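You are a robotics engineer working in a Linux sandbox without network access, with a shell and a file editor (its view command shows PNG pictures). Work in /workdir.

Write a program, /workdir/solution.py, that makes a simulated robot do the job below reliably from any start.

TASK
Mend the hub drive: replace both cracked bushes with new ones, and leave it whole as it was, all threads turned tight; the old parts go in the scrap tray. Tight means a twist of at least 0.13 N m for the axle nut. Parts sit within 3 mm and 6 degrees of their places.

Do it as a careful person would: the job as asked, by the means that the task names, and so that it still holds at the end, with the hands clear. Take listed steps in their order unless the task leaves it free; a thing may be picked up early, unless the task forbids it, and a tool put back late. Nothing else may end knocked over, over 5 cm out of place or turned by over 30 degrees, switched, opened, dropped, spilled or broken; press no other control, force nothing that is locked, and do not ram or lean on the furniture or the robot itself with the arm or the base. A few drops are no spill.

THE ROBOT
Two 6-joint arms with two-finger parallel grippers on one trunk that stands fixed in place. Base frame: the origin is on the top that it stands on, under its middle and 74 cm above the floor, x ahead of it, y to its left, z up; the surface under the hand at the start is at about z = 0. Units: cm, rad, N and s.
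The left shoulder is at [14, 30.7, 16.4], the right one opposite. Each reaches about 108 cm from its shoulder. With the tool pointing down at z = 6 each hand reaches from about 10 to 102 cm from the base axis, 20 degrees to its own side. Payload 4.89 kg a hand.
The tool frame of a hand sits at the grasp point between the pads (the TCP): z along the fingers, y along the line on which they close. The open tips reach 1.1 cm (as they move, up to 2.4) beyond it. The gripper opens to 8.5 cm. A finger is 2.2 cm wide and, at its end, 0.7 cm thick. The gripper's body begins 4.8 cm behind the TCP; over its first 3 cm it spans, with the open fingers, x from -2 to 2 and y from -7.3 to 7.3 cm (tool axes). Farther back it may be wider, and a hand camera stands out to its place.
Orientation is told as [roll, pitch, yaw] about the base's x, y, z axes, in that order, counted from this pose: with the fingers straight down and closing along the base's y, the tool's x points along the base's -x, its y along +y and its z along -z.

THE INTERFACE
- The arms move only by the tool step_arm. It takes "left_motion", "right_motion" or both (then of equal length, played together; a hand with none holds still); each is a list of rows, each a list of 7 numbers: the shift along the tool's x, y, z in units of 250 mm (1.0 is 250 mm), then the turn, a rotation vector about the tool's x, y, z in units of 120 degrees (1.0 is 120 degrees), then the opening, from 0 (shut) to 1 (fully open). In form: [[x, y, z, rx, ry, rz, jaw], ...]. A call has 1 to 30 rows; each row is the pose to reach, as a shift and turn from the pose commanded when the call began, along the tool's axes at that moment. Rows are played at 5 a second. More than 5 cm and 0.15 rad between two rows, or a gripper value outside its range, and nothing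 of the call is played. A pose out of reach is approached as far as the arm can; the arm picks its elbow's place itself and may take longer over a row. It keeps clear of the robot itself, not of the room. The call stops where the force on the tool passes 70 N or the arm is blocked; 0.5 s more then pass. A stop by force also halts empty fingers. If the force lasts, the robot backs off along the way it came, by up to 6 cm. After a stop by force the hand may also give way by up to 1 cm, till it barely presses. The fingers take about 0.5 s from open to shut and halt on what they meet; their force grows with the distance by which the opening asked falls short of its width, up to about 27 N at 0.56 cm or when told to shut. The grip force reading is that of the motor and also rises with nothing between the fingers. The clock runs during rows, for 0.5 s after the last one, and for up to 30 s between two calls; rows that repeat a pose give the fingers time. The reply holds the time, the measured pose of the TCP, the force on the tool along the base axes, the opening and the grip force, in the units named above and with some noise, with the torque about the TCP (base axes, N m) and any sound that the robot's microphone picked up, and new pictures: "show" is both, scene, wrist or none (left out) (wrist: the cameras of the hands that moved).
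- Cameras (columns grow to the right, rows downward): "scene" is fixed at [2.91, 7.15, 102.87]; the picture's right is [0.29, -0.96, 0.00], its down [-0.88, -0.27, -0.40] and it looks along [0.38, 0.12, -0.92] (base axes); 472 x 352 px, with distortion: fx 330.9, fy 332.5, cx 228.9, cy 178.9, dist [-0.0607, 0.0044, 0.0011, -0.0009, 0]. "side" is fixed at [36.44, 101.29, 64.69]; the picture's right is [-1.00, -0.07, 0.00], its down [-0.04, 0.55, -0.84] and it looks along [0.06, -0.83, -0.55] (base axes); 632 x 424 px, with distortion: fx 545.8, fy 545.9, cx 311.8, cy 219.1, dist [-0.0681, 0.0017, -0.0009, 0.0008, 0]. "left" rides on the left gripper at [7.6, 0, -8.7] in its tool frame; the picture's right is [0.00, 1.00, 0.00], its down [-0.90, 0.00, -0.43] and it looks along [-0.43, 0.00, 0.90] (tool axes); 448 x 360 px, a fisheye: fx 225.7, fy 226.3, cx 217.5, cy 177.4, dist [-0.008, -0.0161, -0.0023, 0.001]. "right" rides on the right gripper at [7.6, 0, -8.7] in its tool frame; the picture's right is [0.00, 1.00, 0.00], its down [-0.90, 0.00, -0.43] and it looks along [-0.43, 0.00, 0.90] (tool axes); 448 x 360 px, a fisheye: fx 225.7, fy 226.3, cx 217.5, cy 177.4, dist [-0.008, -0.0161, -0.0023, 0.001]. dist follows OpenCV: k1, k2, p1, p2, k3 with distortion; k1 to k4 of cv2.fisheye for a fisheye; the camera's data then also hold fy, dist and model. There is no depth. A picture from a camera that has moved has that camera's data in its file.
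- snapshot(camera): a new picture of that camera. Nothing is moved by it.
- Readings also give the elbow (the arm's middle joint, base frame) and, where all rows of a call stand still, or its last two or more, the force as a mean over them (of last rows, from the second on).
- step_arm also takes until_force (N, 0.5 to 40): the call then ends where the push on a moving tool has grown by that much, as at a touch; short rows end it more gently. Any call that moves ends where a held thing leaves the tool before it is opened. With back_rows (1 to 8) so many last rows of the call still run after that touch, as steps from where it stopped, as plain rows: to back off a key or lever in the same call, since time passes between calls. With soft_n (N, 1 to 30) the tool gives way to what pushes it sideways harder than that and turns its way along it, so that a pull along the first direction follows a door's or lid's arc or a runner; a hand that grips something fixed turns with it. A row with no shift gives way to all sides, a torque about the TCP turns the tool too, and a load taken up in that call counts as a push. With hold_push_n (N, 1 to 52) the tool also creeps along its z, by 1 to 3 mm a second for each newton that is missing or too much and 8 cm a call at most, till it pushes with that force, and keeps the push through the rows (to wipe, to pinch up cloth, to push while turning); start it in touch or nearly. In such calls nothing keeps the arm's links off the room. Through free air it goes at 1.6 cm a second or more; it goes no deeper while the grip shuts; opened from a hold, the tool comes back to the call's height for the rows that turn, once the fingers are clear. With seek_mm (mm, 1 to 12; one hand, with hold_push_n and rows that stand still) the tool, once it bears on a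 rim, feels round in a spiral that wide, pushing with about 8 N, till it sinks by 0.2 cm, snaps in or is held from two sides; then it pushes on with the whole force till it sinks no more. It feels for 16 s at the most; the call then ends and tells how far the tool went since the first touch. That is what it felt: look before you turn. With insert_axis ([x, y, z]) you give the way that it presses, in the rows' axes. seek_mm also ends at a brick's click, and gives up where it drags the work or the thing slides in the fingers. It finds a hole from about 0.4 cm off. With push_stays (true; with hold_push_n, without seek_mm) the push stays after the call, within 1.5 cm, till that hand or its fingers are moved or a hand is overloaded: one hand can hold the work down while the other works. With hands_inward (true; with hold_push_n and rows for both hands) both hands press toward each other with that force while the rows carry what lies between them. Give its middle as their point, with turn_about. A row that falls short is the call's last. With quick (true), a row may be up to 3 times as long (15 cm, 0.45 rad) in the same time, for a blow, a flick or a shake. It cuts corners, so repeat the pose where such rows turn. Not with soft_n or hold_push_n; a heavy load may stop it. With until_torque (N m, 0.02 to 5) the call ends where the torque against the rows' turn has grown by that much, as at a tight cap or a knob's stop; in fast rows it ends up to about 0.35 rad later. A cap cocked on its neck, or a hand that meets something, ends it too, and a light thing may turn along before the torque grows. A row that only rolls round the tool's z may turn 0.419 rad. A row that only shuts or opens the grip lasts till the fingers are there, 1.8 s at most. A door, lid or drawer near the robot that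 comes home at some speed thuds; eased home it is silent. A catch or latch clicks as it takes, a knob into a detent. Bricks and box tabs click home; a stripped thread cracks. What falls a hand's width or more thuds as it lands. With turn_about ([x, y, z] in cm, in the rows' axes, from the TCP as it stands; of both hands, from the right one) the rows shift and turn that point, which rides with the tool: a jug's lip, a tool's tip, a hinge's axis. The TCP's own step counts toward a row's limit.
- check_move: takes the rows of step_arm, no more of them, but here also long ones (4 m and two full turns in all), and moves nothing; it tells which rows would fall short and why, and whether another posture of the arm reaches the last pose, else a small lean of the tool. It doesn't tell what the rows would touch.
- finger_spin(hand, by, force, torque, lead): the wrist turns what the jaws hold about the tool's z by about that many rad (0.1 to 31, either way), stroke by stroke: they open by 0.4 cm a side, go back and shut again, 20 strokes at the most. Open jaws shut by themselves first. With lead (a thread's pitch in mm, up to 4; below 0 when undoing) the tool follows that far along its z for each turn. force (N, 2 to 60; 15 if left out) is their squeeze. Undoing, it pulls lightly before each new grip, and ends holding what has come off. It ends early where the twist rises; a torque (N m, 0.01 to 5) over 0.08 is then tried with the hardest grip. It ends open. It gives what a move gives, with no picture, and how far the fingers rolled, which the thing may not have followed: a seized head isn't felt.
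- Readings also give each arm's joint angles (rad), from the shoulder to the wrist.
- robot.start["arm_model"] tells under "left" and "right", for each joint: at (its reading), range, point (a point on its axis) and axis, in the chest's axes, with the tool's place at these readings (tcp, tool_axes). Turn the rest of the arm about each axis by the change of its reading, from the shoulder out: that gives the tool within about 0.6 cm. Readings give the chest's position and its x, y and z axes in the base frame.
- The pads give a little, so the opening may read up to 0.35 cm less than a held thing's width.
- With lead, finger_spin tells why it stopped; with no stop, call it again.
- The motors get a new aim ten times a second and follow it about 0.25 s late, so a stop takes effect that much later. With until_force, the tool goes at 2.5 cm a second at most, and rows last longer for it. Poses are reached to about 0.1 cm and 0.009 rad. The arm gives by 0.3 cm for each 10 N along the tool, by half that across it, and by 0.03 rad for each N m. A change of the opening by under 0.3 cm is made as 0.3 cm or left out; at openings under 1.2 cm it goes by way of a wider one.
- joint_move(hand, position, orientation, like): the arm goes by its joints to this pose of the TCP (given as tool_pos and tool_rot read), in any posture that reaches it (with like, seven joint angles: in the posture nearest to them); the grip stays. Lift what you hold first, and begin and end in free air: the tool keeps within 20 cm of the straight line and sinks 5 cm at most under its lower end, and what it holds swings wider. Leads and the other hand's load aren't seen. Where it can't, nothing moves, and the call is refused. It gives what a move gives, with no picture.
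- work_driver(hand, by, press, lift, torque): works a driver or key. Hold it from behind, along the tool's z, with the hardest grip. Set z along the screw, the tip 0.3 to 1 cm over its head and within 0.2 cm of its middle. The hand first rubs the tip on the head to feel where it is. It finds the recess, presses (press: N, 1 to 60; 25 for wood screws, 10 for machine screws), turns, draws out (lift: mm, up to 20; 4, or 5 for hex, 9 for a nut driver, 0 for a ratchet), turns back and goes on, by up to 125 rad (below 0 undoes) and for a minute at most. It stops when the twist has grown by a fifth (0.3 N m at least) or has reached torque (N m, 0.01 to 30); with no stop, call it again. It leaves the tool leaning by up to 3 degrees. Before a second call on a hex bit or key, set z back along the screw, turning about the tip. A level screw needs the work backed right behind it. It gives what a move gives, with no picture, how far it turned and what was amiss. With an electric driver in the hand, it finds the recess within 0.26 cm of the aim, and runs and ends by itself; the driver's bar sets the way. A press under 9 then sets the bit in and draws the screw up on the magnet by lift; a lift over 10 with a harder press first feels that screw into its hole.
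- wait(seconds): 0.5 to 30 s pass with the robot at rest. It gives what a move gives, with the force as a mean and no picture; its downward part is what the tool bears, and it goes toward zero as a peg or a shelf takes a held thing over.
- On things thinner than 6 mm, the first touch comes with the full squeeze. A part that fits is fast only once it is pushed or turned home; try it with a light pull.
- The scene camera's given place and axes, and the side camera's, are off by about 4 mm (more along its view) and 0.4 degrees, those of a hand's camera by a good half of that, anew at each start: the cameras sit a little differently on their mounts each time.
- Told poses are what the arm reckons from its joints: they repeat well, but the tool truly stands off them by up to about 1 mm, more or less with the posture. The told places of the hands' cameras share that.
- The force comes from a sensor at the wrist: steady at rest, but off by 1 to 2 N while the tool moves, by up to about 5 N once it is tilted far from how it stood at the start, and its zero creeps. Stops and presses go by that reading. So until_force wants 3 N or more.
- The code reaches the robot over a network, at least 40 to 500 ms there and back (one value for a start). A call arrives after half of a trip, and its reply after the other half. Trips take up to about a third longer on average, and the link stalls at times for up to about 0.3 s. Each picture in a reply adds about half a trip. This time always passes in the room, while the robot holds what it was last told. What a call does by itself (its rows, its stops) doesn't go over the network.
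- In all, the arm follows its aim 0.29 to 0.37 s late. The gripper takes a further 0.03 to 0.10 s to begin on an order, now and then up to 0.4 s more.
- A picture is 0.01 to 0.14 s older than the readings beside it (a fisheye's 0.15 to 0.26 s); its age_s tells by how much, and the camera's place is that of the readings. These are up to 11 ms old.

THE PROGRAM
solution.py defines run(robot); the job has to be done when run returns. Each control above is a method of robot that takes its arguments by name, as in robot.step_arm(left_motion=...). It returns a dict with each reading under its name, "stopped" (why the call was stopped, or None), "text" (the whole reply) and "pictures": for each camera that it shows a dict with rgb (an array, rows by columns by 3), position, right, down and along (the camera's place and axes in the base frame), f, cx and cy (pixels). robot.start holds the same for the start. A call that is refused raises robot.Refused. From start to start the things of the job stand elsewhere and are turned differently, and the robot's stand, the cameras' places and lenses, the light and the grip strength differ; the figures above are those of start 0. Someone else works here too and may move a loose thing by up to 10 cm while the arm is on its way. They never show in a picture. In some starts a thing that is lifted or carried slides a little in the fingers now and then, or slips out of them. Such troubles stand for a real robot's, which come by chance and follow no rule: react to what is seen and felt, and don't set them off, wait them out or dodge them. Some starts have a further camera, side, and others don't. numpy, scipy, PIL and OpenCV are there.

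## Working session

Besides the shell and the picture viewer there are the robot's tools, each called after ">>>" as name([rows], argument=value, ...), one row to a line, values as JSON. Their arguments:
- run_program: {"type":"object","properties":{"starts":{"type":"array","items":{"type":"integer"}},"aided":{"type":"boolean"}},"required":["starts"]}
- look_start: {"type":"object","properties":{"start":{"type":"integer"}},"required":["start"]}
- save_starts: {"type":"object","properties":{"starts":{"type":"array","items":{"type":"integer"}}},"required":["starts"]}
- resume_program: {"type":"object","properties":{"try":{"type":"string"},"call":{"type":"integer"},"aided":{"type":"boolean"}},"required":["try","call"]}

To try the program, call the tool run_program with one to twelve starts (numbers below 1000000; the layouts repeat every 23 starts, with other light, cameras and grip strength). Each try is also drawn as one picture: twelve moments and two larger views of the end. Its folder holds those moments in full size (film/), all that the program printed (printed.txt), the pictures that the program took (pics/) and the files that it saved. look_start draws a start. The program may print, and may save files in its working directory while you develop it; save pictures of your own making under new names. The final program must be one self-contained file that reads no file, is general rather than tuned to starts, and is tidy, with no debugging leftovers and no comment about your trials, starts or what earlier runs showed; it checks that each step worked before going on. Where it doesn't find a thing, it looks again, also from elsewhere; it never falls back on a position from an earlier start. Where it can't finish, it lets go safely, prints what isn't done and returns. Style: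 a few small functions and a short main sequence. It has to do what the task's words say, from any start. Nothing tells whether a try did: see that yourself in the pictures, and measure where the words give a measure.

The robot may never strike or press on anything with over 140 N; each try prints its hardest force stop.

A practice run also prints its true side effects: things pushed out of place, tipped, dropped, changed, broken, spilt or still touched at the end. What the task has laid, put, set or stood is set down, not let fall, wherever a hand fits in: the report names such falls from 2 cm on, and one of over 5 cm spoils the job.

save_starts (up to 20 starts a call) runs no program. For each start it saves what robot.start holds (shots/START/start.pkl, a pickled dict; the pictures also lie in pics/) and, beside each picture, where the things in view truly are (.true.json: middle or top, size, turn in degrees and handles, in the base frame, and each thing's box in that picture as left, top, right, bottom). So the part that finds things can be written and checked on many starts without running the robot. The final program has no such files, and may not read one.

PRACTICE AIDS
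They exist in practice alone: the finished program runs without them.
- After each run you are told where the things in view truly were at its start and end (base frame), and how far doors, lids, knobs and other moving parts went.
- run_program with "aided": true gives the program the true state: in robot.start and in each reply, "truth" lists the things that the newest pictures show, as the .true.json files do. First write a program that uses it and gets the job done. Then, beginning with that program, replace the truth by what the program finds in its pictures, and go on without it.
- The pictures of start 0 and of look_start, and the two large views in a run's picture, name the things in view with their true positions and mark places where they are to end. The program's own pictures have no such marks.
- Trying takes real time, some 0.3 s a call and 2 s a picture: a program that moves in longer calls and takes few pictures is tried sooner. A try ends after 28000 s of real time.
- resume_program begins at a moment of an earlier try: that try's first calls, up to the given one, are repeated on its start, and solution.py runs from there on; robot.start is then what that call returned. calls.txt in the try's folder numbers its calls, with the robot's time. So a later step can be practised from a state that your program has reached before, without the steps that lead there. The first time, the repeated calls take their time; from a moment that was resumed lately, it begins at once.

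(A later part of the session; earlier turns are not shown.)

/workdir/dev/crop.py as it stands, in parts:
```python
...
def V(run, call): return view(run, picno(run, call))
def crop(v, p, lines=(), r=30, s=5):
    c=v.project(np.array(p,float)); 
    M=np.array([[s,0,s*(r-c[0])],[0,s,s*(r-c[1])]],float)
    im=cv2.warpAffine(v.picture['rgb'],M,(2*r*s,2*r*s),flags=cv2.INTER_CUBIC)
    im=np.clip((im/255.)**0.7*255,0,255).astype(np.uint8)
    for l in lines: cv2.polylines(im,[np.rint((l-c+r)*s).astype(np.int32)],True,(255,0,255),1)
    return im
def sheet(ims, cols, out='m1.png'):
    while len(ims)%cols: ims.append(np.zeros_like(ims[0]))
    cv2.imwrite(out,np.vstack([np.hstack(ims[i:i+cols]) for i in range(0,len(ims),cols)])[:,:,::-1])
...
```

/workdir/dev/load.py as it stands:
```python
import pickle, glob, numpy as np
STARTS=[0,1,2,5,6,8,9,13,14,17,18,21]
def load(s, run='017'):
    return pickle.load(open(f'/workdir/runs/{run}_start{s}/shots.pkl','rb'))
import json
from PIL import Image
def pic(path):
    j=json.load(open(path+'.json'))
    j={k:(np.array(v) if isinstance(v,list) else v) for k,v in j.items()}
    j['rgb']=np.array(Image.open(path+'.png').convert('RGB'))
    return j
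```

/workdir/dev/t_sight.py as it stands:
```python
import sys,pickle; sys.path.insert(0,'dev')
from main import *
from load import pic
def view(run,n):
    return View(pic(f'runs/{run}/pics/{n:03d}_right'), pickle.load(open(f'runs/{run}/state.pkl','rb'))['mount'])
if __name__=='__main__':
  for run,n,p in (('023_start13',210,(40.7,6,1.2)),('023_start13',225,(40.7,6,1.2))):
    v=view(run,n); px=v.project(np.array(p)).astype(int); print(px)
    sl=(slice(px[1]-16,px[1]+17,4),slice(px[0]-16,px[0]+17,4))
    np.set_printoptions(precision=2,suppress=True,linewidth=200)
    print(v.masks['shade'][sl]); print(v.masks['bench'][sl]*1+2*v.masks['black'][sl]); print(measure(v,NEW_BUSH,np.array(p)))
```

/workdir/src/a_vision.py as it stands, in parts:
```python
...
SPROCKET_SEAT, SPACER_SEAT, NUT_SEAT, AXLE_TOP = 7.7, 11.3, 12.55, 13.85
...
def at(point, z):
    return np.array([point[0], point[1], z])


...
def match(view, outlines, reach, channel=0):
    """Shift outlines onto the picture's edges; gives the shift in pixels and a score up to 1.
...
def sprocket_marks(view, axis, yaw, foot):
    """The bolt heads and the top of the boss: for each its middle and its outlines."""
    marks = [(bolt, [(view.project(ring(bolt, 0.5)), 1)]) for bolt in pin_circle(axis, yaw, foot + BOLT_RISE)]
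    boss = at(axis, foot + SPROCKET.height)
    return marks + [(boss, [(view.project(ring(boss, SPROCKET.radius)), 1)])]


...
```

```bash
cd /workdir; cat src/b_hand.py; cat src/c_bench.py
```

```text
# ---------------------------------------------------------------- moving

DOWN = np.diag([-1.0, 1.0, -1.0])
FINGER_TIP, FINGER_HALF_WIDTH = 2.4, 1.1

# A pose of the tool. A pitch over 0 leans it toward its heading, away from its camera.
Pose = namedtuple("Pose", "pos yaw pitch")
# A part in the fingers: its middle in tool axes, the tool's pitch that stands it up, its turn against the tool.
Held = namedtuple("Held", "part offset pitch spin")


def frame(yaw, pitch):
    return Rotation.from_euler("yz", [pitch, yaw]).as_matrix() @ DOWN


def hand_points(jaw):
    """Points on the fingers, the gripper's body, the wrist and the camera, in tool axes."""
    half = 4.25 * jaw
    levels = [(1.1, half, 2.3), (1.1, half + 0.7, 2.3), (1.1, half + 1.3, 0), (1.6, half + 2.6, -2),
              (2, 7, -4.8), (2, 3.5, -4.8), (2, 0, -4.8), (3.8, 4, -7.8), (3.8, 0, -7.8), (4, 2, -14), (6, 4, -22)]
    body = [(x * a, y * b, z) for x, y, z in levels for a in (-1, 0, 1) for b in (-1, 1)]
    return np.array(body + [(x, y, z) for x, z in ((6, -7.8), (8.3, -7.1), (11.3, -9)) for y in (-2.5, 0, 2.5)])


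class Hand:
    def __init__(self, robot, side):
        self.robot, self.side = robot, side
        self.reading, self.jaw, self.held = robot.start, 1.0, None

    def read(self, name):
        return self.reading[f"{self.side}_{name}"]

    @property
    def axes(self):
        return Rotation.from_euler("xyz", self.read("tool_rot")).as_matrix() @ DOWN

    @property
    def pose(self):
        """The measured pose, its yaw counted through the wrist's whole range."""
        joints, (_, pitch, yaw) = self.read("joint angles"), self.read("tool_rot")
        wound = (joints[0] - joints[6]) * (1 if self.side == "right" else -1)
        return Pose(np.array(self.read("tool_pos")), nearest_turn(yaw, wound, 2 * math.pi), pitch)

    def row(self, shift, turn=(0, 0, 0)):
        return [float(value) for value in (*self.axes.T @ shift / 25, *np.divide(turn, math.radians(120)), self.jaw)]

    def rows_to(self, goal, count):
        start = self.pose
        between = [Pose(*(a + (b - a) * k / count for a, b in zip(start, goal))) for k in range(1, count + 1)]
        return [self.row(pos - start.pos, Rotation.from_matrix(self.axes.T @ frame(yaw, pitch)).as_rotvec())
                for pos, yaw, pitch in between]

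    def play(self, rows, **options):
        """Play rows; tells whether they were stopped."""
        self.reading = self.robot.step_arm(**{self.side + "_motion": rows}, **options)
        if self.held and not self.grips(self.held.part):
            self.held = None
            raise Slipped
        return bool(self.reading["stopped"])

    def grips(self, part):
        return -0.7 < self.read("finger_gap") - part.width < 0.4

    def reaches(self, *poses):
        rows = self.rows_to(poses[0], 3) + [self.rows_to(pose, 1)[0] for pose in poses[1:]]
        return "short" not in self.robot.check_move(**{self.side + "_motion": rows})["text"]

    def move(self, goal, **options):
        """Go straight to a pose; tells whether the tool got there."""
        for _ in range(4):
            start = self.pose
            turn = math.hypot(goal.yaw - start.yaw, goal.pitch - start.pitch)
            count = math.ceil(max(np.linalg.norm(goal.pos - start.pos) / 3.5, turn / 0.13, 1))
            rows = self.rows_to(goal, count)[:22]
            if self.play(rows + rows[-1:], **options):
                return False
            if count <= 22:
                break
        return np.linalg.norm(self.pose.pos - goal.pos) < 0.5 and abs(self.pose.yaw - goal.yaw) < 0.05

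    def unwind(self, pos):
        """Get out of a joint's limit: go by the joints to stand upright high up, in the posture of the start."""
        self.rise(pos[2])
        self.reading = self.robot.joint_move(hand=self.side, position=pos.tolist(), orientation=[0, 0, 0],
                                             like=list(self.robot.start[f"{self.side}_joint angles"]))

    def nudge(self, shift, step=0.5, **options):
        """Shift the commanded pose; tells whether that was stopped."""
        count = min(29, math.ceil(np.linalg.norm(shift) / step + 1e-6))
        rows = [self.row(shift * k / count) for k in range(1, count + 1)]
        return self.play(rows + rows[-1:], **options)

    def settle(self, pos):
        """Take out the last fraction of a millimetre."""
        for share in (0.9, 0.6, 0.6):
            error = pos - self.pose.pos
            if math.hypot(*error[:2]) < 0.04:
                break
            self.nudge(share * error)

    def roll(self, turn, rise=0.0, step=0.41, **options):
        """Turn about the upright tool's own axis, anticlockwise from above; tells whether that was stopped."""
        count = min(29, math.ceil(abs(turn) / step + 1e-6))
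        rows = [self.row(UP * rise * k / count, (0, 0, -turn * k / count)) for k in range(1, count + 1)]
        return self.play(rows + rows[-1:], **options)

    def open(self, jaw):
        self.held = None
        if jaw != self.jaw:
            self.jaw = jaw
            self.play([self.row(0 * UP)])

    def shut_on(self, part):
        self.open(0.0)
        return self.grips(part)

    def lower(self, z, force=6, step=0.5):
        """Go down to a height or to a touch; gives how far above that height the tool is then."""
        self.nudge(UP * (z - self.pose.pos[2]), step, until_force=force)
        return self.pose.pos[2] - z

    def rise(self, z):
        if self.pose.pos[2] < z - 0.2:
            self.nudge(UP * (z - self.pose.pos[2]), 2.0)


# ---------------------------------------------------------------- the bench

SURVEY = [Pose(np.array([x, y, 29.0]), 0.0, pitch)
          for x, y, pitch in ((38, -18, 0.1), (38, 10, 0.1), (26, 14, 0.35), (26, -10, 0.35))]
ASIDE = np.array([(0.0, 0, 0), (-5, -5, 0), (4, 14, 0)])
YAWS = np.arange(-4, 5, math.pi / 12)


class Bench:
    """The right hand at the bench: what it has seen there, and how it takes up and sets down parts."""

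    def __init__(self, robot):
        self.hand = Hand(robot, "right")
        self.base = np.array(robot.start["arm_model"]["right"]["point"][0])
        self.mount = np.zeros(6)
        self.clear = np.zeros(GRID.shape[:2], bool)
        self.axis, self.hub_yaw, self.sprocket_on, self.tray = None, 0.0, True, None
        self.views, self.places, self.bumps, self.scrap = [], {}, [], []

    def look(self):
        """Take a picture and bring the map of the clear bench up to date."""
        view = View(self.hand.robot.snapshot(camera="right")["pictures"]["right"], self.mount)
        if not self.hand.held:
            over_fingers = np.zeros(view.masks["bench"].shape)
            over_fingers[8:int(view.centre[1]), 70:-70] = 1
            steep = distances(view.origin) < 0.5 * view.origin[2]
            self.clear &= ~(steep & (view.plan(over_fingers, 0) > 0.5))
            self.clear |= view.plan(view.masks["bench"], 0) > 0.7
        return view

    def survey(self, aside):
        """Look over the whole bench, and note where it is clear and where the tray stands."""
        hand, self.views = self.hand, []
        hand.rise(SURVEY[0].pos[2])
        if not hand.held:
            hand.open(1.0)
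        for pose in SURVEY:
            hand.move(pose._replace(pos=pose.pos + aside))
            self.views.append(self.look())
        self.clear = np.any([view.plan(view.masks["bench"], 0) > 0.7 for view in self.views], 0)
        trays = [(apart(tray[0], view.origin), tray) for view in self.views if (tray := tray_in(view))]
        self.tray = min(trays, key=lambda item: item[0])[1] if trays else None

    def heights(self, without=None):
        """How high things may stand on each cell. What hides the far bench is taken to slope up like the leaflet."""
        taken = ~self.clear
        backdrop = np.logical_and.accumulate(taken[::-1])[::-1]
        heights = np.maximum(3.6 * taken, 2.2 * CELL * backdrop.cumsum(0))
        if without is not None:
            heights[distances(without.middle) < 2.2] = 0
        if self.tray:
            middle, length = self.tray
            beyond = (abs((GRID - middle[:2]) @ np.array([np.cross(length, UP), length]).T[:2]) - np.divide(TRAY_SIZE, 2)).max(-1)
            heights = np.where(beyond < -0.7, TRAY_FLOOR, np.where(beyond < 0.2, TRAY_RIM, heights))
            for offset in self.scrap:
                heights[distances(middle + offset) < OLD_BUSH.radius] = TRAY_FLOOR + OLD_BUSH.height
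        discs = [(self.axis, 6.2, HUB_TOP), *((pocket, 1.3, BUSH_TOP) for pocket in pin_circle(self.axis, self.hub_yaw, 0))]
        if self.sprocket_on:
            discs += [(self.axis, SPROCKET.reach, SPROCKET_SEAT + DISC_RISE), (self.axis, SPROCKET.radius, SPACER_SEAT)]
        for middle, radius, height in discs + [(self.axis, 1.3, AXLE_TOP)]:
            heights[distances(middle) < radius] = height
        return heights

    def best_pose(self, poses, jaw, heights):
        """Of some poses the one within reach where the hand keeps best clear of things."""
        grown = [ndimage.maximum_filter(heights, size) for size in (3, 9, 17)]

        def cost(pose):
            points = pose.pos + hand_points(jaw) @ frame(pose.yaw, pose.pitch).T
            cells = np.clip(np.rint((points[:, :2] - GRID[0, 0]) / CELL).astype(int), 0, np.array(heights.shape) - 1)
            overlap = [np.clip(layer[tuple(cells.T)] - points[:, 2], 0, 2).sum() for layer in grown]
            bumped = sum(apart(pose.pos, old.pos) < 1 and abs(math.sin(pose.yaw - old.yaw)) < 0.4 for old in self.bumps)
            return np.dot(overlap, (3, 0.5, 0.05)) + 0.1 * abs(pose.yaw - self.hand.pose.yaw) + 5 * abs(pose.pitch) + 20 * bumped

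        for pose in sorted((pose for pose in poses if self.wrist_allows(pose)), key=cost):
            if self.hand.reaches(pose._replace(pos=at(pose.pos, self.travel_height())), pose._replace(pos=pose.pos - 0.3 * UP)):
                return pose
        return None

    def mid_yaw(self, point):
        """The tool's yaw over a point with the wrist in the middle of its range."""
        return math.atan2(point[1] - self.base[1], point[0] - self.base[0]) - math.asin(13.4 / max(14, apart(point, self.base)))

    def wrist_allows(self, pose):
        return abs(pose.yaw - self.mid_yaw(pose.pos)) < 2.85

    def travel_height(self):
        return AXLE_TOP + 1 + (self.hand.held.part.hold if self.hand.held else FINGER_TIP)

    def travel(self, pose, height=0.0):
        """Go to over a pose, above everything on the bench."""
        height = max(height, self.travel_height())
        self.hand.rise(height)
        goal = pose._replace(pos=at(pose.pos, height))
        if not (self.hand.move(goal) or self.hand.move(goal)):
            self.hand.unwind(SURVEY[0].pos)
            if not self.hand.move(goal):
                raise Trouble("the hand can't get to where it has to go")

    def grasps(self, part, place):
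        """The poses in which a part can be taken."""
        if place.lying:
            ways = [(place.yaw + k * math.pi, pitch) for k in range(-2, 3) for pitch in (-0.35, 0.85)]
        else:
            step = math.pi / (3 if part is NUT else 12)
            ways = [(place.yaw + k * step, pitch) for k in range(round(-5 / step), round(5 / step)) for pitch in (0, 0.3, -0.3)]
        return [self.grasp(part, place, *way) for way in ways]

    @staticmethod
    def grasp(part, place, yaw, pitch):
        lowest = FINGER_TIP * math.cos(pitch) + FINGER_HALF_WIDTH * abs(math.sin(pitch)) + 0.15
        over = lowest - part.width / 2 if place.lying else max(lowest, part.hold) - part.height / 2
        ahead = (over * math.sin(pitch) - 0.4 * place.lying) / math.cos(pitch)
        return Pose(place.middle + over * UP + ahead * heading(yaw), yaw, pitch)

    def plan_grasp(self, part, place):
        heights = self.heights(place)
        if part is SPROCKET:
            heights[heights < 4] = 0
        return self.best_pose(self.grasps(part, place), part.jaw, heights)

    def find_tray(self):
        for aside in ASIDE:
            self.survey(aside)
            if self.tray:
                return self.tray
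        raise Trouble("the scrap tray isn't to be seen")

    def strays(self, found, near):
        """Of some places and their scores the sure ones where no other part is known to be, the nearest first."""
        known = [*pin_circle(self.axis, self.hub_yaw, 0), *(self.tray[0] + offset for offset in self.scrap if self.tray)]
        for part, place in self.places.items():
            known.extend(pin_circle(place.middle, place.yaw, 0) if part is SPROCKET else [place.middle])
        places = []
        for place, score in sorted(found, key=lambda item: -item[1]):
            if score > SURE and all(apart(place.middle, point) > 1.1 for point in known):
                known.append(place.middle)
                places.append(place)
        return sorted(places, key=lambda place: apart(place.middle, near))

    def seen(self, part, views, near):
        """The places where some pictures show a part on the bench."""
        return self.strays([measure(view, part, point, reach=0.4 * part.reach)
                            for view in views for point in sightings(view, part)], near)

    def rummage(self, part, middle, floor):
        """The places of a part on a level floor round a point, told by its shape alone from three sides."""
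        height, views = max(self.travel_height(), floor + 11), []
        self.hand.rise(height)
        self.hand.open(1.0)
        for yaw in self.mid_yaw(middle) + np.array([-2.1, 0.0, 2.1]):
            self.hand.move(Pose(at(middle, height) + 4 * heading(yaw), yaw, 0.0))
            views.append(self.look())
        spots = [middle + (x, y, 0) for x in range(-6, 7, 2) for y in range(-6, 7, 2) if math.hypot(x, y) < 8]
        found = [measure(view, part, spot, floor, 1.1) for view in views for spot in spots]
        return self.strays([(place, np.median([fit(view, part, [place], 0.2)[1] for view in views]))
                            for place, score in found if score > SURE], middle)

    def floors(self, part):
        """The middles and heights of the things onto which a small part may have fallen."""
        if part is not SPROCKET:
            yield self.axis, SPROCKET_SEAT + DISC_RISE if self.sprocket_on else HUB_TOP
            if not self.sprocket_on and SPROCKET in self.places:
                yield self.places[SPROCKET].middle, DISC_RISE
            if self.tray:
                yield self.tray[0], TRAY_FLOOR

    def guesses(self, part):
        """Where a part may be: where it last was, then what new looks show."""
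        last = self.places.pop(part, None)
        near = self.axis if last is None else last.middle
        if last is None:
            yield from self.seen(part, self.views, near)
        else:
            for middle, floor in self.floors(part):
                if apart(middle, near) < 7:
                    yield from self.rummage(part, middle, floor)
            yield last
        for aside in ASIDE:
            self.survey(aside)
            yield from self.seen(part, self.views, near)
            for middle, floor in self.floors(part):
                yield from self.rummage(part, middle, floor)

    def look_down(self, part, guess):
        """The place of a part as seen from above a guess, or else that of the nearest such part in view."""
        pose = self.plan_grasp(part, guess._replace(lying=False))
        if not pose:
            return None
        self.travel(pose)
        self.hand.open(part.jaw)
        view, floor = self.look(), guess.middle[2] - (part.width if guess.lying else part.height) / 2
        place, score = measure(view, part, guess.middle, floor, 0.4 * part.reach)
        for place in [place] if score > 0.8 else self.seen(part, [view], guess.middle):
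            return place._replace(yaw=nearest_turn(place.yaw, guess.yaw, math.pi if place.lying else 2 * math.pi / part.sides))
        return None

    def note_fall(self, part):
        """Begin the next search for a part under the hand."""
        self.places[part] = Place(at(self.hand.pose.pos, part.height / 2), 0.0, False)

    def pick(self, part, guess):
        """Follow up a guess, and take hold of the part once a look from above bears its place out."""
        for _ in range(5):
            place = self.look_down(part, guess)
            if not place:
                return False
            if apart(place.middle, guess.middle) < part.reach and self.reach_for(part, place):
                return True
            guess = place
        return False

    def reach_for(self, part, place):
        """Come down to a part on the bench, look once more from close by and take hold of it."""
        hand, pose = self.hand, self.plan_grasp(part, place)
        if not pose:
            return False
        self.travel(pose)
        if hand.lower(pose.pos[2] + 3.2, step=2) < 0.5:
            close, score = fit(self.look(), part, [place._replace(yaw=place.yaw + turn) for turn in np.linspace(-0.06, 0.06, 13)], 0.5)
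            if score < LIKELY:
                return False
            pose = self.grasp(part, close, pose.yaw + close.yaw - place.yaw if part is NUT else pose.yaw, pose.pitch)
            hand.move(pose._replace(pos=pose.pos + 3.2 * UP))
            if hand.lower(pose.pos[2]) < 0.3:
                return self.take_hold(part, close)
        self.bumps.append(pose)
        return False

    def take_hold(self, part, place):
        hand = self.hand
        if not hand.shut_on(part):
            hand.open(part.jaw)
            return False
        offset = hand.axes.T @ (place.middle - hand.pose.pos) * (1, 0, 1)
        pitch = hand.pose.pitch - math.copysign(1.2, hand.pose.pitch) * place.lying
        hand.held = Held(part, offset, pitch * (abs(pitch) > 0.05), place.yaw - hand.pose.yaw)
        self.places.pop(part, None)
        return True

    def holding_pose(self, point, foot, yaw):
        """The pose that has the held part upright over a point with its underside at height `foot`."""
        held = self.hand.held
        return Pose(at(point, foot + held.part.height / 2) - frame(yaw, held.pitch) @ held.offset, yaw, held.pitch)

    def free_spots(self, part, clear):
        """Spots where a part has room, the roomiest and nearest to the drive first."""
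        room = ndimage.distance_transform_edt(np.pad(clear, 1))[1:-1, 1:-1] * CELL - part.reach
        away = distances(self.axis)
        handy = (distances(self.base) > 30) & (GRID[..., 0] > 16) & (away > 10 + part.reach)
        worth = np.where(handy & (room > 0.5), np.minimum(room, 4.5) - 0.08 * away, -np.inf)
        while np.isfinite(worth.max()):
            spot = GRID[np.unravel_index(worth.argmax(), worth.shape)]
            yield spot
            worth[distances(spot) < 4] = -np.inf

    def park(self):
        """Set the held part down on a free spot, leaving room for the sprocket while that is on the drive."""
        hand, held = self.hand, self.hand.held
        clear = self.clear.copy()
        if self.sprocket_on and held.part is not SPROCKET:
            clear &= distances(next(self.free_spots(SPROCKET, clear), self.axis)) > SPROCKET.reach + 1
        for spot in self.free_spots(held.part, clear):
            pose = self.best_pose([self.holding_pose(spot, 0, yaw) for yaw in YAWS], held.part.jaw, self.heights())
            if pose:
                self.places[held.part] = Place(at(spot, held.part.height / 2), pose.yaw + held.spin, False)
                self.travel(pose)
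                if self.set_down(pose.pos[2]):
                    self.clear &= distances(spot) > held.part.reach
                    return
        raise Trouble(f"there is no room to set down the {held.part.name}")

    def set_down(self, z, leeway=1.0):
        """Lower the held part till it rests, about at tool height z, and let go."""
        hand, part = self.hand, self.hand.held.part
        force = 7 if part is SPROCKET else 4
        if hand.lower(z + leeway + 0.3, force + 2, step=2) > 0.3 or hand.lower(z - 0.6, force, step=0.15) > 0.6 + leeway:
            return False
        hand.open(part.jaw)
        hand.rise(hand.pose.pos[2] + part.height + 1)
        return True

    def fetch(self, part):
        """Take a part off the bench, upright in an upright hand; any other way it is first set down anew."""
        for _ in range(5):
            if not any(self.pick(part, guess) for guess in self.guesses(part)):
                break
            if not self.hand.held.pitch:
                return
            self.park()
        raise Lost(f"no {part.name} is to be found where it can be taken up")
```

```bash
cd /workdir; cat src/d_job.py
```

```text
# ---------------------------------------------------------------- the job

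HEX = math.pi / 3
STROKE = 5 * HEX
TIGHT = 0.24
NEARBY = np.stack(np.meshgrid(np.linspace(-0.4, 0.4, 41), np.linspace(-0.4, 0.4, 41), 0.0), -1).reshape(-1, 3)


class Job(Bench):
    """The steps of the repair."""

    def make_room(self):
        """Fold the left arm up out of the way, which also swings its shoulder back from the bench."""
        left = Hand(self.hand.robot, "left")
        self.hand.rise(38)
        self.hand.move(Pose(np.array([38.0, -18, 38]), 0.0, 0.0))
        left.rise(48)
        for pos in ((42.0, 42, 58), (36.0, 27, 60), (28.0, 10, 66)):
            left.move(Pose(np.array(pos), 0.0, 0.0))
        if left.pose.pos[2] < 56:
            raise Trouble("the left arm doesn't get out of the way")

    def find_drive(self):
        for aside in ASIDE:
            self.survey(aside)
            found = [measure(view, SPROCKET, point, SPROCKET_SEAT, 3.5)
                     for view in self.views for point in sightings(view, SPROCKET, SPROCKET_SEAT)]
            if any(score > SURE and self.calibrate(place) for place, score in sorted(found, key=lambda item: -item[1])):
                return
        raise Trouble("the hub drive isn't to be seen")

    def calibrate(self, place):
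        """Look at the sprocket from four sides, and fit the axle's place and the camera's mount to that."""
        self.axis, shots = at(place.middle, 0.0), []
        yaw = nearest_turn(place.yaw, 0.0, math.pi / 2)
        for side, height in ((0, 27), (2, 17), (1, 17), (0, 17), (-1, 17)):
            self.travel(Pose(self.axis + 3.5 * heading(side * math.pi / 2), side * math.pi / 2, 0.0), height)
            view = self.look()
            marks = sprocket_marks(view, self.axis, yaw, SPROCKET_SEAT)
            shift, score = match(view, [line for _, lines in marks for line in lines], 14)
            if score < SURE:
                return False
            pixels = [view.project(point) + shift + match(view, [(line + shift, sign) for line, sign in lines], 2)[0]
                      for point, lines in marks]
            shots.append((view.picture, np.array(pixels)))

        def errors(guess):
            points = np.vstack([pin_circle(guess[6:], guess[8], SPROCKET_SEAT + BOLT_RISE), at(guess[6:], SPACER_SEAT)])
            misses = [View(picture, guess[:6]).project(points) - pixels for picture, pixels in shots]
            return np.concatenate([*np.reshape(misses, (-1, 2)), guess[:3] * 0.75, guess[3:6] * 37])

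        result = least_squares(errors, [*np.zeros(6), *self.axis[:2], yaw], loss="soft_l1", f_scale=0.3)
        self.mount, self.axis, self.hub_yaw = result.x[:6], at(result.x[6:], 0.0), result.x[8]
        return np.median(abs(result.fun)) < 0.5

    def reach_onto_drive(self, part, point, foot, yaw):
        """Come down around a part on the drive, as far as the fingers get, and take hold of it."""
        hand, pose = self.hand, Pose(at(point, foot + part.hold), yaw, 0.0)
        hand.rise(self.travel_height())
        hand.open(part.jaw)
        self.travel(pose)
        if hand.lower(pose.pos[2]) > 0.3:
            hand.rise(hand.pose.pos[2] + 0.4)
        hand.settle(at(point, hand.pose.pos[2]))
        return self.take_hold(part, self.place_in_hand(part))

    def place_in_hand(self, part):
        return Place(self.hand.pose.pos - UP * (part.hold - part.height / 2), self.hub_yaw, False)

    def wrist_range(self):
        middle = self.mid_yaw(self.axis)
        return middle - STROKE / 2, middle + STROKE / 2

    def regrip_nut(self, yaw):
        """Open, turn the hand by whole flats to about `yaw` and grip again."""
        hand = self.hand
        hand.open(0.34)
        hand.roll(nearest_turn(0.0, yaw - hand.pose.yaw, HEX))
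        if not hand.shut_on(NUT):
            raise Trouble("the fingers miss the axle nut")

    def unscrew_nut(self):
        """Turn the nut stroke by stroke till it follows a light pull."""
        hand, (low, high) = self.hand, self.wrist_range()
        if not self.reach_onto_drive(NUT, self.axis, NUT_SEAT, nearest_turn(self.hub_yaw, low + HEX / 2, HEX)):
            raise Trouble("the fingers miss the axle nut")
        turns, hand.held = 0.0, None
        while turns < 13:
            turn = high - hand.pose.yaw
            turns += turn / (2 * math.pi)
            height = NUT_SEAT + NUT.hold + min(turns * THREAD_PITCH, 0.75)
            hand.roll(turn, height - hand.pose.pos[2])
            if turns > 6.8:
                if not hand.nudge(UP, 0.1, until_force=5) or not hand.grips(NUT):
                    return self.take_hold(NUT, self.place_in_hand(NUT)._replace(yaw=hand.pose.yaw))
                hand.nudge(UP * (height - hand.pose.pos[2]))
            self.regrip_nut(low)
        raise Trouble("the axle nut doesn't come off")

    def take_off(self, part, point, foot, put_away):
        """Lift a part off the drive and put it away. If it slips, take it from where it has fallen."""
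        hand, over_seat = self.hand, True
        for _ in range(6):
            try:
                if hand.held or over_seat and self.reach_onto_drive(part, point, foot, self.yaw_at(point)):
                    if hand.nudge(UP * max(self.travel_height() - hand.pose.pos[2], 0.5), 0.4, until_force=35):
                        hand.held = None
                        raise Trouble(f"the {part.name} is stuck")
                    self.sprocket_on &= part is not SPROCKET
                else:
                    self.fetch(part)
                return put_away()
            except Slipped:
                self.note_fall(part)
                over_seat = apart(hand.pose.pos, point) < 6
        raise Trouble(f"the {part.name} keeps slipping")

    def yaw_at(self, point):
        """A yaw for the hand over a seat; at a pocket, the fingers stand between the neighbouring bushes."""
        if apart(point, self.axis) < 1:
            return nearest_turn(self.hand.pose.yaw, self.mid_yaw(self.axis), math.pi)
        return nearest_turn(math.atan2(*(point - self.axis)[1::-1]), self.mid_yaw(self.axis), math.pi)

    def strip_drive(self):
        self.unscrew_nut()
        for part, foot in ((NUT, NUT_SEAT + 0.75), (SPACER, SPACER_SEAT), (SPROCKET, SPROCKET_SEAT)):
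            self.take_off(part, self.axis, foot, self.park)

    def find_cracked(self):
        """The pockets of the two cracked bushes, which are grey where sound ones are black."""
        pockets, shades = pin_circle(self.axis, self.hub_yaw, BUSH_TOP), []
        self.hand.open(1.0)
        for yaw in np.array([0, 1, 2, -1]) * math.pi / 2:
            self.travel(Pose(self.axis + 5 * heading(yaw), yaw, 0.0), 19)
            view = self.look()
            light = view.tones[0]
            shades.append([np.median(view.sample(light, ring(pocket, 0.95)))
                           - np.median(view.sample(light, ring(at(pocket, HUB_TOP), 1.9))) for pocket in pockets])
            order = np.argsort(np.mean(shades, 0))
            if len(shades) > 1 and np.diff(np.mean(shades, 0)[order])[1] > 0.3:
                return pockets[order[2:]]
        raise Trouble("two cracked bushes can't be told from the sound ones")

    def spot_in_tray(self):
        """A free spot, counted from the tray's middle, and the pose that sets the held bush down there."""
        middle, length = self.tray
        for offset in np.outer((2.5, -2.5, 1.2, -1.2), length):
            if all(apart(offset, taken) > 3.2 for taken in self.scrap):
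                poses = [self.holding_pose(middle + offset, TRAY_FLOOR, yaw) for yaw in YAWS]
                if pose := self.best_pose(poses, OLD_BUSH.jaw, self.heights()):
                    return offset, pose
        raise Trouble("there is no spot within reach in the scrap tray")

    def lay_in_tray(self):
        for _ in range(6):
            middle, length = self.tray = self.tray or self.find_tray()
            offset, pose = self.spot_in_tray()
            self.travel(pose)
            self.tray = tray_in(self.look()) or self.find_tray()
            if apart(self.tray[0], middle) < 1 and abs(self.tray[1] @ length) > 0.95:
                self.travel(pose)
                if self.set_down(pose.pos[2]):
                    return self.scrap.append(offset)
                self.bumps.append(pose)
        raise Trouble("the cracked bush can't be set into the tray")

    def scrap_bush(self, pocket):
        """Take a cracked bush out and set it into the tray. A lost one doesn't hold up the rest."""
        try:
            self.take_off(OLD_BUSH, pocket, BUSH_SEAT + 0.1, self.lay_in_tray)
        except Lost as lost:
            middle, _ = self.find_tray()
            strays = self.rummage(OLD_BUSH, middle, TRAY_FLOOR)
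            self.scrap += [place.middle - middle for place in strays]
            if not strays:
                print(f"Not done: one cracked bush isn't in the scrap tray; {lost}.")

    def has_slid(self):
        """Look at the held part: allow for a small shift in the fingers, and tell of a large one."""
        hand, held = self.hand, self.hand.held
        place = Place(hand.pose.pos + hand.axes @ held.offset, hand.pose.yaw + held.spin, False)
        seen, score = fit(self.look(), held.part, [place], 0.6)
        shift = hand.axes[:, 0] @ (seen.middle - place.middle)
        hand.held = held._replace(offset=held.offset + (0.7 * shift, 0, 0))
        return abs(shift) > 0.3 or score < LIKELY

    def bring(self, part, point, rim, yaw_for):
        """Fetch a part and bring it over a point of the drive; gives the pose in which it touches height `rim`."""
        self.fetch(part)
        yaw = yaw_for(self.hand.held)
        self.travel(self.holding_pose(point, rim, yaw))
        return None if self.has_slid() else self.holding_pose(point, rim, yaw)

    def feel_in(self, pose, depth, force=7):
        """Work the held part down by `depth` from `pose`; where it is stopped, try the likeliest points nearby."""
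        hand = self.hand
        if hand.lower(pose.pos[2] + 0.3, force) > 0.2:
            return False
        points = pose.pos + NEARBY @ frame(pose.yaw, 0.0).T
        doubt = np.sum((NEARBY / (0.18, 0.11, 1)) ** 2, axis=1)
        for _ in range(16):
            hand.settle(at(points[doubt.argmin()], hand.pose.pos[2]))
            if hand.lower(pose.pos[2] - depth, force, step=0.1) < 0.22:
                return True
            away = np.linalg.norm((points - hand.pose.pos)[:, :2], axis=1)
            doubt += 2.5 * np.exp(-(away / 0.07) ** 2) + (away / 0.2) ** 2 * (hand.pose.pos[2] < pose.pos[2] - 0.8)
            hand.rise(hand.pose.pos[2] + 0.45)
        return False

    def fit_part(self, part, point, rim, foot, yaw_for, seat):
        """Bring a part and seat it, anew if it slides, slips or doesn't go in."""
        for _ in range(8):
            try:
                pose = self.bring(part, point, rim, yaw_for)
                if pose and seat(pose):
                    return
            except Slipped:
                self.note_fall(part)
            if self.hand.held or apart(self.hand.pose.pos, point) < 3:
                self.take_off(part, point, foot, self.park)
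        raise Trouble(f"the {part.name} doesn't go into its place")

    def press_home(self, pocket):
        """Press on a bush with the shut fingers; tells whether it comes down to its height."""
        hand = self.hand
        hand.open(OLD_BUSH.jaw)
        hand.rise(BUSH_TOP + 1.5 + FINGER_TIP)
        hand.open(0.0)
        hand.nudge(at(pocket - hand.pose.pos, 0.0))
        home = any(hand.lower(BUSH_TOP + FINGER_TIP - 0.9, force, step=0.15) < 1.05 for force in (14, 25, 38))
        hand.rise(self.travel_height())
        return home

    def swap_bushes(self):
        pockets = self.find_cracked()
        for pocket in pockets:
            self.scrap_bush(pocket)
        for pocket in pockets:
            self.fit_part(NEW_BUSH, pocket, HUB_TOP, BUSH_SEAT + 0.7, lambda held: self.yaw_at(pocket),
                          lambda pose: self.feel_in(pose, 0.6) and self.press_home(pocket))
            self.views = []

    def fit_sprocket(self):
        hand = self.hand

        def yaw(held):
            straight = nearest_turn(self.hub_yaw - held.spin, self.mid_yaw(self.axis), 2 * math.pi)
            return straight if self.wrist_allows(Pose(self.axis, straight, 0.0)) else nearest_turn(straight, 0.8, math.pi)

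        def seat(pose):
            if not self.feel_in(pose, 2.5, 8):
                return False
            home = pose.pos[2] - (AXLE_TOP - 1.8 - SPROCKET_SEAT)
            for turn in (0.0, 0.02, -0.04, 0.06, -0.08):
                hand.roll(turn)
                if any(hand.lower(home - 0.5, 8, step=0.15) < 0.7 for _ in range(2)):
                    hand.open(SPROCKET.jaw)
                    self.sprocket_on = True
                    return True
                hand.rise(home + 1.8)
            return False

        self.fit_part(SPROCKET, self.axis, AXLE_TOP - 1.8, SPROCKET_SEAT, yaw, seat)

    def fit_spacer(self):
        def seat(pose):
            return self.feel_in(pose, 1.9) and self.set_down(pose.pos[2] - AXLE_TOP + SPACER_SEAT, 0.3)

        self.fit_part(SPACER, self.axis, AXLE_TOP, SPACER_SEAT, lambda held: self.yaw_at(self.axis), seat)

    def fit_nut(self):
        high = self.wrist_range()[1]
        self.fit_part(NUT, self.axis, AXLE_TOP, NUT_SEAT + 0.75, lambda held: high, lambda pose: self.feel_in(pose, 0.7, 6))

    def screw_nut(self):
        hand, (low, high) = self.hand, self.wrist_range()
        turns = 0.0
        self.regrip_nut(high)
        while turns < 11:
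            start = hand.pose
            sink = min(THREAD_PITCH * STROKE / (2 * math.pi), start.pos[2] - NUT_SEAT - NUT.hold)
            stopped = hand.roll(low - start.yaw, -sink, 0.18, until_torque=0.08)
            turns += (start.yaw - hand.pose.yaw) / (2 * math.pi)
            self.regrip_nut(high)
            if stopped and self.tighten():
                if turns < 5.5:
                    raise Trouble("the axle nut binds before it is down")
                return hand.open(NUT.jaw)
        raise Trouble("the axle nut doesn't get tight")

    def tighten(self):
        hand = self.hand
        hand.open(0.34)
        slack = hand.read("ft_torque")[2]
        hand.shut_on(NUT)
        for _ in range(25):
            hand.roll(-0.03)
            if abs(hand.read("ft_torque")[2] - slack) > TIGHT:
                return True
        return False

    def build_drive(self):
        self.fit_sprocket()
        self.fit_spacer()
        self.fit_nut()
        self.screw_nut()

    def withdraw(self):
        """Set down what is still held and lift the hand clear."""
        try:
            if self.hand.held:
                self.park()
        except (Trouble, Slipped):
            self.hand.lower(FINGER_TIP)
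        self.hand.open(max(self.hand.jaw, OLD_BUSH.jaw))
        self.hand.rise(30)


def run(robot):
    job = Job(robot)
    steps = [job.make_room, job.find_drive, job.strip_drive, job.swap_bushes, job.build_drive]
    try:
        while steps:
            steps[0]()
            steps.pop(0)
    except (Trouble, Slipped, robot.Refused) as trouble:
        print(f"Stopped: {trouble}. Not done:", ", ".join(step.__name__.replace("_", " ") for step in steps))
    job.withdraw()
```

```bash
cd /workdir; cat dev/dbg.py; cat dev/build.sh; cat dev/crop.py; ls runs/031_start36 runs/031_start36/pics | head -70
```

```text
# ======== development logging (not part of the final program)
import functools, pickle as _pickle, traceback as _tb
_run = run
_S = {"depth": 0, "t": 0.0, "truth": [], "n": 0, "log": [], "job": None}
np.set_printoptions(precision=2, suppress=True, linewidth=200)
def _f(v):
    if isinstance(v, Part): return v.name
    if isinstance(v, (Pose, Place, Held)): return type(v).__name__[:2] + "(" + ",".join(_f(x) for x in v) + ")"
    if isinstance(v, (float, np.floating)): return f"{v:.2f}"
    if isinstance(v, np.ndarray): return str(v) if v.size < 10 else "arr"
    if isinstance(v, (list, tuple)): return "[" + ",".join(_f(x) for x in v[:5]) + "]"
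    if isinstance(v, View): return "view"
    if callable(v): return "fn"
    return str(v)
def _log(*a):
    _S["log"].append(f"{_S['n']:4d} {_S['t']:5.0f} " + " " * _S["depth"] + " ".join(str(x) for x in a))
def _trace(owner, name):
    fn = getattr(owner, name) if owner else globals()[name]
    @functools.wraps(fn)
    def w(*a, **k):
        args = a[1:] if owner else a
        if owner: _log(">", name, *[_f(x) for x in args])
        _S["depth"] += 1
        try:
            r = fn(*a, **k)
        except BaseException as e:
            _S["depth"] -= 1; _log("!", name, type(e).__name__, e); raise
        _S["depth"] -= 1
        if r is not None: _log("<", name, _f(r))
        return r
    if owner and isinstance(vars(owner).get(name), staticmethod): w = staticmethod(w)
    setattr(owner, name, w) if owner else globals().__setitem__(name, w)
for _n in "survey best_pose seen rummage look_down reach_for pick take_hold park set_down fetch".split(): _trace(Bench, _n)
for _n in [n for n, v in vars(Job).items() if callable(v) and n not in ("__init__", "wrist_range", "yaw_at", "place_in_hand", "regrip_nut")]: _trace(Job, _n)
_trace(None, "tray_in")
_fit = fit
def fit(view, part, places, reach):
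    r = _fit(view, part, places, reach)
    import sys
    if sys._getframe(1).f_code.co_name in ("reach_for", "has_slid"): _log("fit", part.name, _f(r), "from", _f(places[len(places) // 2]))
    return r
_NAMES = ("new bush", "cracked bush", "axle nut", "axle spacer", "chain sprocket", "scrap tray")
class _Proxy:
    def __init__(self, robot): self._r = robot; self.start = robot.start; self.Refused = robot.Refused; self.prev = {}; self.rng = np.random.default_rng(int(abs(sum(robot.start['right_tool_pos'])) * 100 + robot.start['pictures']['right']['f'] * 100) + SEED)
    def __getattr__(self, name):
        fn = getattr(self._r, name)
        def call(**k):
            _S["n"] += 1
            held = _S["job"].hand.held
            if INJECT and name == "step_arm" and held and "right_motion" in k and held.part is not SPROCKET:
                rows = k["right_motion"]
                if len(rows) > 3 and self.rng.random() < INJECT * (len(rows) * 0.3 if "until_force" in k else 2.5 * len(rows)):
                    i = int(self.rng.integers(1, len(rows) - 1))
                    gap = held.part.width / 8.5 + 0.12
                    _log("INJECT", held.part.name, i, len(rows))
                    last = rows[i + 1]
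                    k["right_motion"] = rows[:i] + [rows[i][:6] + [gap]] + [last[:6] + [gap]] * 2
                    k["right_motion"] = k["right_motion"][:30]
                    fn(**k)
                    k = {"right_motion": [[0.0] * 7]}
            r = fn(**k)
            _S["t"] = r.get("time_s", _S["t"])
            if name == "step_arm":
                s = "right" if "right_motion" in k else "left"
                extra = {a: b for a, b in k.items() if "motion" not in a}
                other = [f"{a}={b}" for a, b in r.items() if "sound" in a or "heard" in a]
                _log(".", s[0], r[s + "_tool_pos"], r[s + "_tool_rot"], "F", r[s + "_wrist_force"], "Tz", r[s + "_ft_torque"][2], "gap", r[s + "_finger_gap"], extra or "", ("STOP " + r["stopped"][:110]) if r["stopped"] else "", *other)
            elif name == "check_move":
                if "short" in r["text"]: _log(". check", r["text"][:110])
            elif name == "snapshot":
                _log(". PIC", _S["n"])
                now = {(t["name"], tuple(t["centre"]), t["yaw"], t["tilt"]) for t in r.get("truth") or [] if t["name"] in _NAMES}
                for t in sorted(now - set(self.prev)): _log(". TRUE", *t)
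                self.prev = now | set(self.prev)
            return r
        return call
_init = Job.__init__
def _init2(self, robot): _S["job"] = self; _init(self, robot)
Job.__init__ = _init2
def run(robot):
    try:
        _run(_Proxy(robot))
    except Exception:
        print(_tb.format_exc()[-150:]); _log(_tb.format_exc())
    j = _S["job"]
    _log("mount", list(np.round(j.mount, 5)), "axis", j.axis, j.hub_yaw)
    open("log.txt", "w").write("\n".join(_S["log"]) + "\n")
    _pickle.dump(dict(mount=j.mount, axis=j.axis, yaw=j.hub_yaw, clear=j.clear), open("state.pkl", "wb"))
    print("injected", sum("INJECT" in l for l in _S["log"]), "slips", sum("left the tool" in l for l in _S["log"]))
#!/bin/bash
cd /workdir
cat src/a_vision.py src/b_hand.py src/c_bench.py src/d_job.py > dev/main.py
if [ "$1" = final ]; then cp dev/main.py solution.py; else (cat dev/main.py; echo "INJECT, SEED = ${1:-0}, ${2:-0}"; cat dev/dbg.py) > solution.py; fi
python -c "import solution" && wc -l dev/main.py; rm -rf __pycache__
import sys,glob,re; sys.path.insert(0,'dev')
from t_sight import *
def picno(run, call):
    """file number of the picture taken at a logged call"""
    calls=[int(l.split()[0]) for l in open(f'runs/{run}/log.txt') if '. PIC' in l]
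    files=sorted(int(f.split('/')[-1].split('_')[0]) for f in glob.glob(f'runs/{run}/pics/*_right.png'))[1:]
    return files[calls.index(call)]
def V(run, call): return view(run, picno(run, call))
def crop(v, p, lines=(), r=30, s=5):
    c=v.project(np.array(p,float)); 
    M=np.array([[s,0,s*(r-c[0])],[0,s,s*(r-c[1])]],float)
    im=cv2.warpAffine(v.picture['rgb'],M,(2*r*s,2*r*s),flags=cv2.INTER_CUBIC)
    im=np.clip((im/255.)**0.7*255,0,255).astype(np.uint8)
    for l in lines: cv2.polylines(im,[np.rint((l-c+r)*s).astype(np.int32)],True,(255,0,255),1)
    return im
def sheet(ims, cols, out='m1.png'):
    while len(ims)%cols: ims.append(np.zeros_like(ims[0]))
    cv2.imwrite(out,np.vstack([np.hstack(ims[i:i+cols]) for i in range(0,len(ims),cols)])[:,:,::-1])
np.set_printoptions(precision=2,suppress=True,linewidth=200)
runs/031_start36:
calls.txt
film
film.png
log.txt
pics
printed.txt
solution.py
state.pkl

runs/031_start36/pics:
000_left.json
000_left.png
000_right.json
000_right.png
000_scene.json
000_scene.png
000_side.json
000_side.png
010_right.json
010_right.png
012_right.json
012_right.png
015_right.json
015_right.png
017_right.json
017_right.png
021_right.json
021_right.png
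025_right.json
025_right.png
030_right.json
030_right.png
034_right.json
034_right.png
039_right.json
039_right.png
041_right.json
041_right.png
044_right.json
044_right.png
046_right.json
046_right.png
050_right.json
050_right.png
054_right.json
054_right.png
059_right.json
059_right.png
063_right.json
063_right.png
068_right.json
068_right.png
072_right.json
072_right.png
077_right.json
077_right.png
079_right.json
079_right.png
082_right.json
082_right.png
084_right.json
084_right.png
087_right.json
087_right.png
091_right.json
091_right.png
096_right.json
096_right.png
100_right.json
```

```bash
cd /workdir; cat dev/t_sight.py; cat dev/mont.py; P=runs/031_start36/pics; python dev/mont.py m1.png 3 1 $P/010_right.png $P/012_right.png $P/015_right.png $P/021_right.png $P/025_right.png $P/034_right.png
```

```text
import sys,pickle; sys.path.insert(0,'dev')
from main import *
from load import pic
def view(run,n):
    return View(pic(f'runs/{run}/pics/{n:03d}_right'), pickle.load(open(f'runs/{run}/state.pkl','rb'))['mount'])
if __name__=='__main__':
  for run,n,p in (('023_start13',210,(40.7,6,1.2)),('023_start13',225,(40.7,6,1.2))):
    v=view(run,n); px=v.project(np.array(p)).astype(int); print(px)
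    sl=(slice(px[1]-16,px[1]+17,4),slice(px[0]-16,px[0]+17,4))
    np.set_printoptions(precision=2,suppress=True,linewidth=200)
    print(v.masks['shade'][sl]); print(v.masks['bench'][sl]*1+2*v.masks['black'][sl]); print(measure(v,NEW_BUSH,np.array(p)))
import sys
from PIL import Image, ImageDraw
out, cols, scale = sys.argv[1], int(sys.argv[2]), float(sys.argv[3])
fs = sys.argv[4:]
ims = [Image.open(f).convert('RGB') for f in fs]
ims = [i.resize((int(i.width*scale), int(i.height*scale)), Image.LANCZOS) for i in ims]
w = max(i.width for i in ims); h = max(i.height for i in ims)
W = Image.new('RGB', (w*cols, h*((len(ims)+cols-1)//cols)))
for k, i in enumerate(ims):
    ImageDraw.Draw(i).text((3, 3), '/'.join(fs[k].split('/')[-3::2]), fill=(255,255,0))
    W.paste(i, (w*(k%cols), h*(k//cols)))
W.save(out)
```

View /workdir/m1.png

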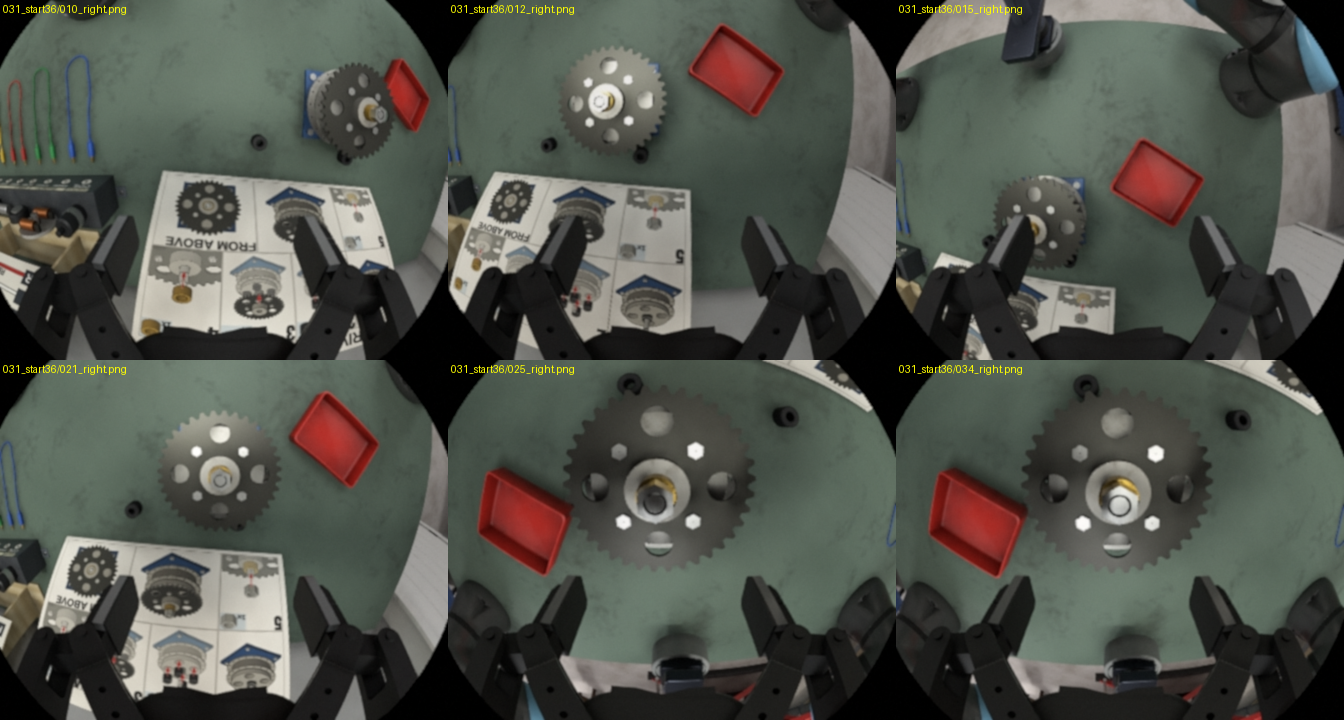

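```bash
cd /workdir; cat > dev/t36.py <<'EOF'
from crop import *
run='031_start36'
for call,ax in ((16,(31.14,2.57)),(19,(31.14,2.57)),(23,(31.19,3.44)),(26,(31.19,3.44)),(41,(31.29,2.74)),(48,(31.73,2.63)),(70,(31.52,2.73))):
    v=V(run,call); 
    marks=sprocket_marks(v,at(ax,0),0.0,SPROCKET_SEAT)
    sh,sc=match(v,[l for _,ls in marks for l in ls],14)
    print(call,sh,sc,[ (np.round(match(v,[(l+sh,s) for l,s in ls],2)[0],1).tolist(), round(float(match(v,[(l+sh,s) for l,s in ls],2)[1]),2)) for _,ls in marks])
ims=[]
for call,ax in ((19,(31.14,2.57)),(26,(31.19,3.44))):
    v=V(run,call); marks=sprocket_marks(v,at(ax,0),0.0,SPROCKET_SEAT); sh,sc=match(v,[l for _,ls in marks for l in ls],14)
    ims.append(crop(v,at(ax,10),[l+sh for _,ls in marks for l,s in ls],r=70,s=4))
sheet(ims,2)
EOF
PYTHONPATH=dev python dev/t36.py
```

```text
Traceback (most recent call last):
  File "/workdir/dev/t36.py", line 1, in <module>
    from crop import *
  File "/workdir/dev/crop.py", line 2, in <module>
    from t_sight import *
  File "/workdir/dev/t_sight.py", line 2, in <module>
    from main import *
  File "/workdir/dev/main.py", line 10, in <module>
    import cv2
ModuleNotFoundError: No module named 'cv2'
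```

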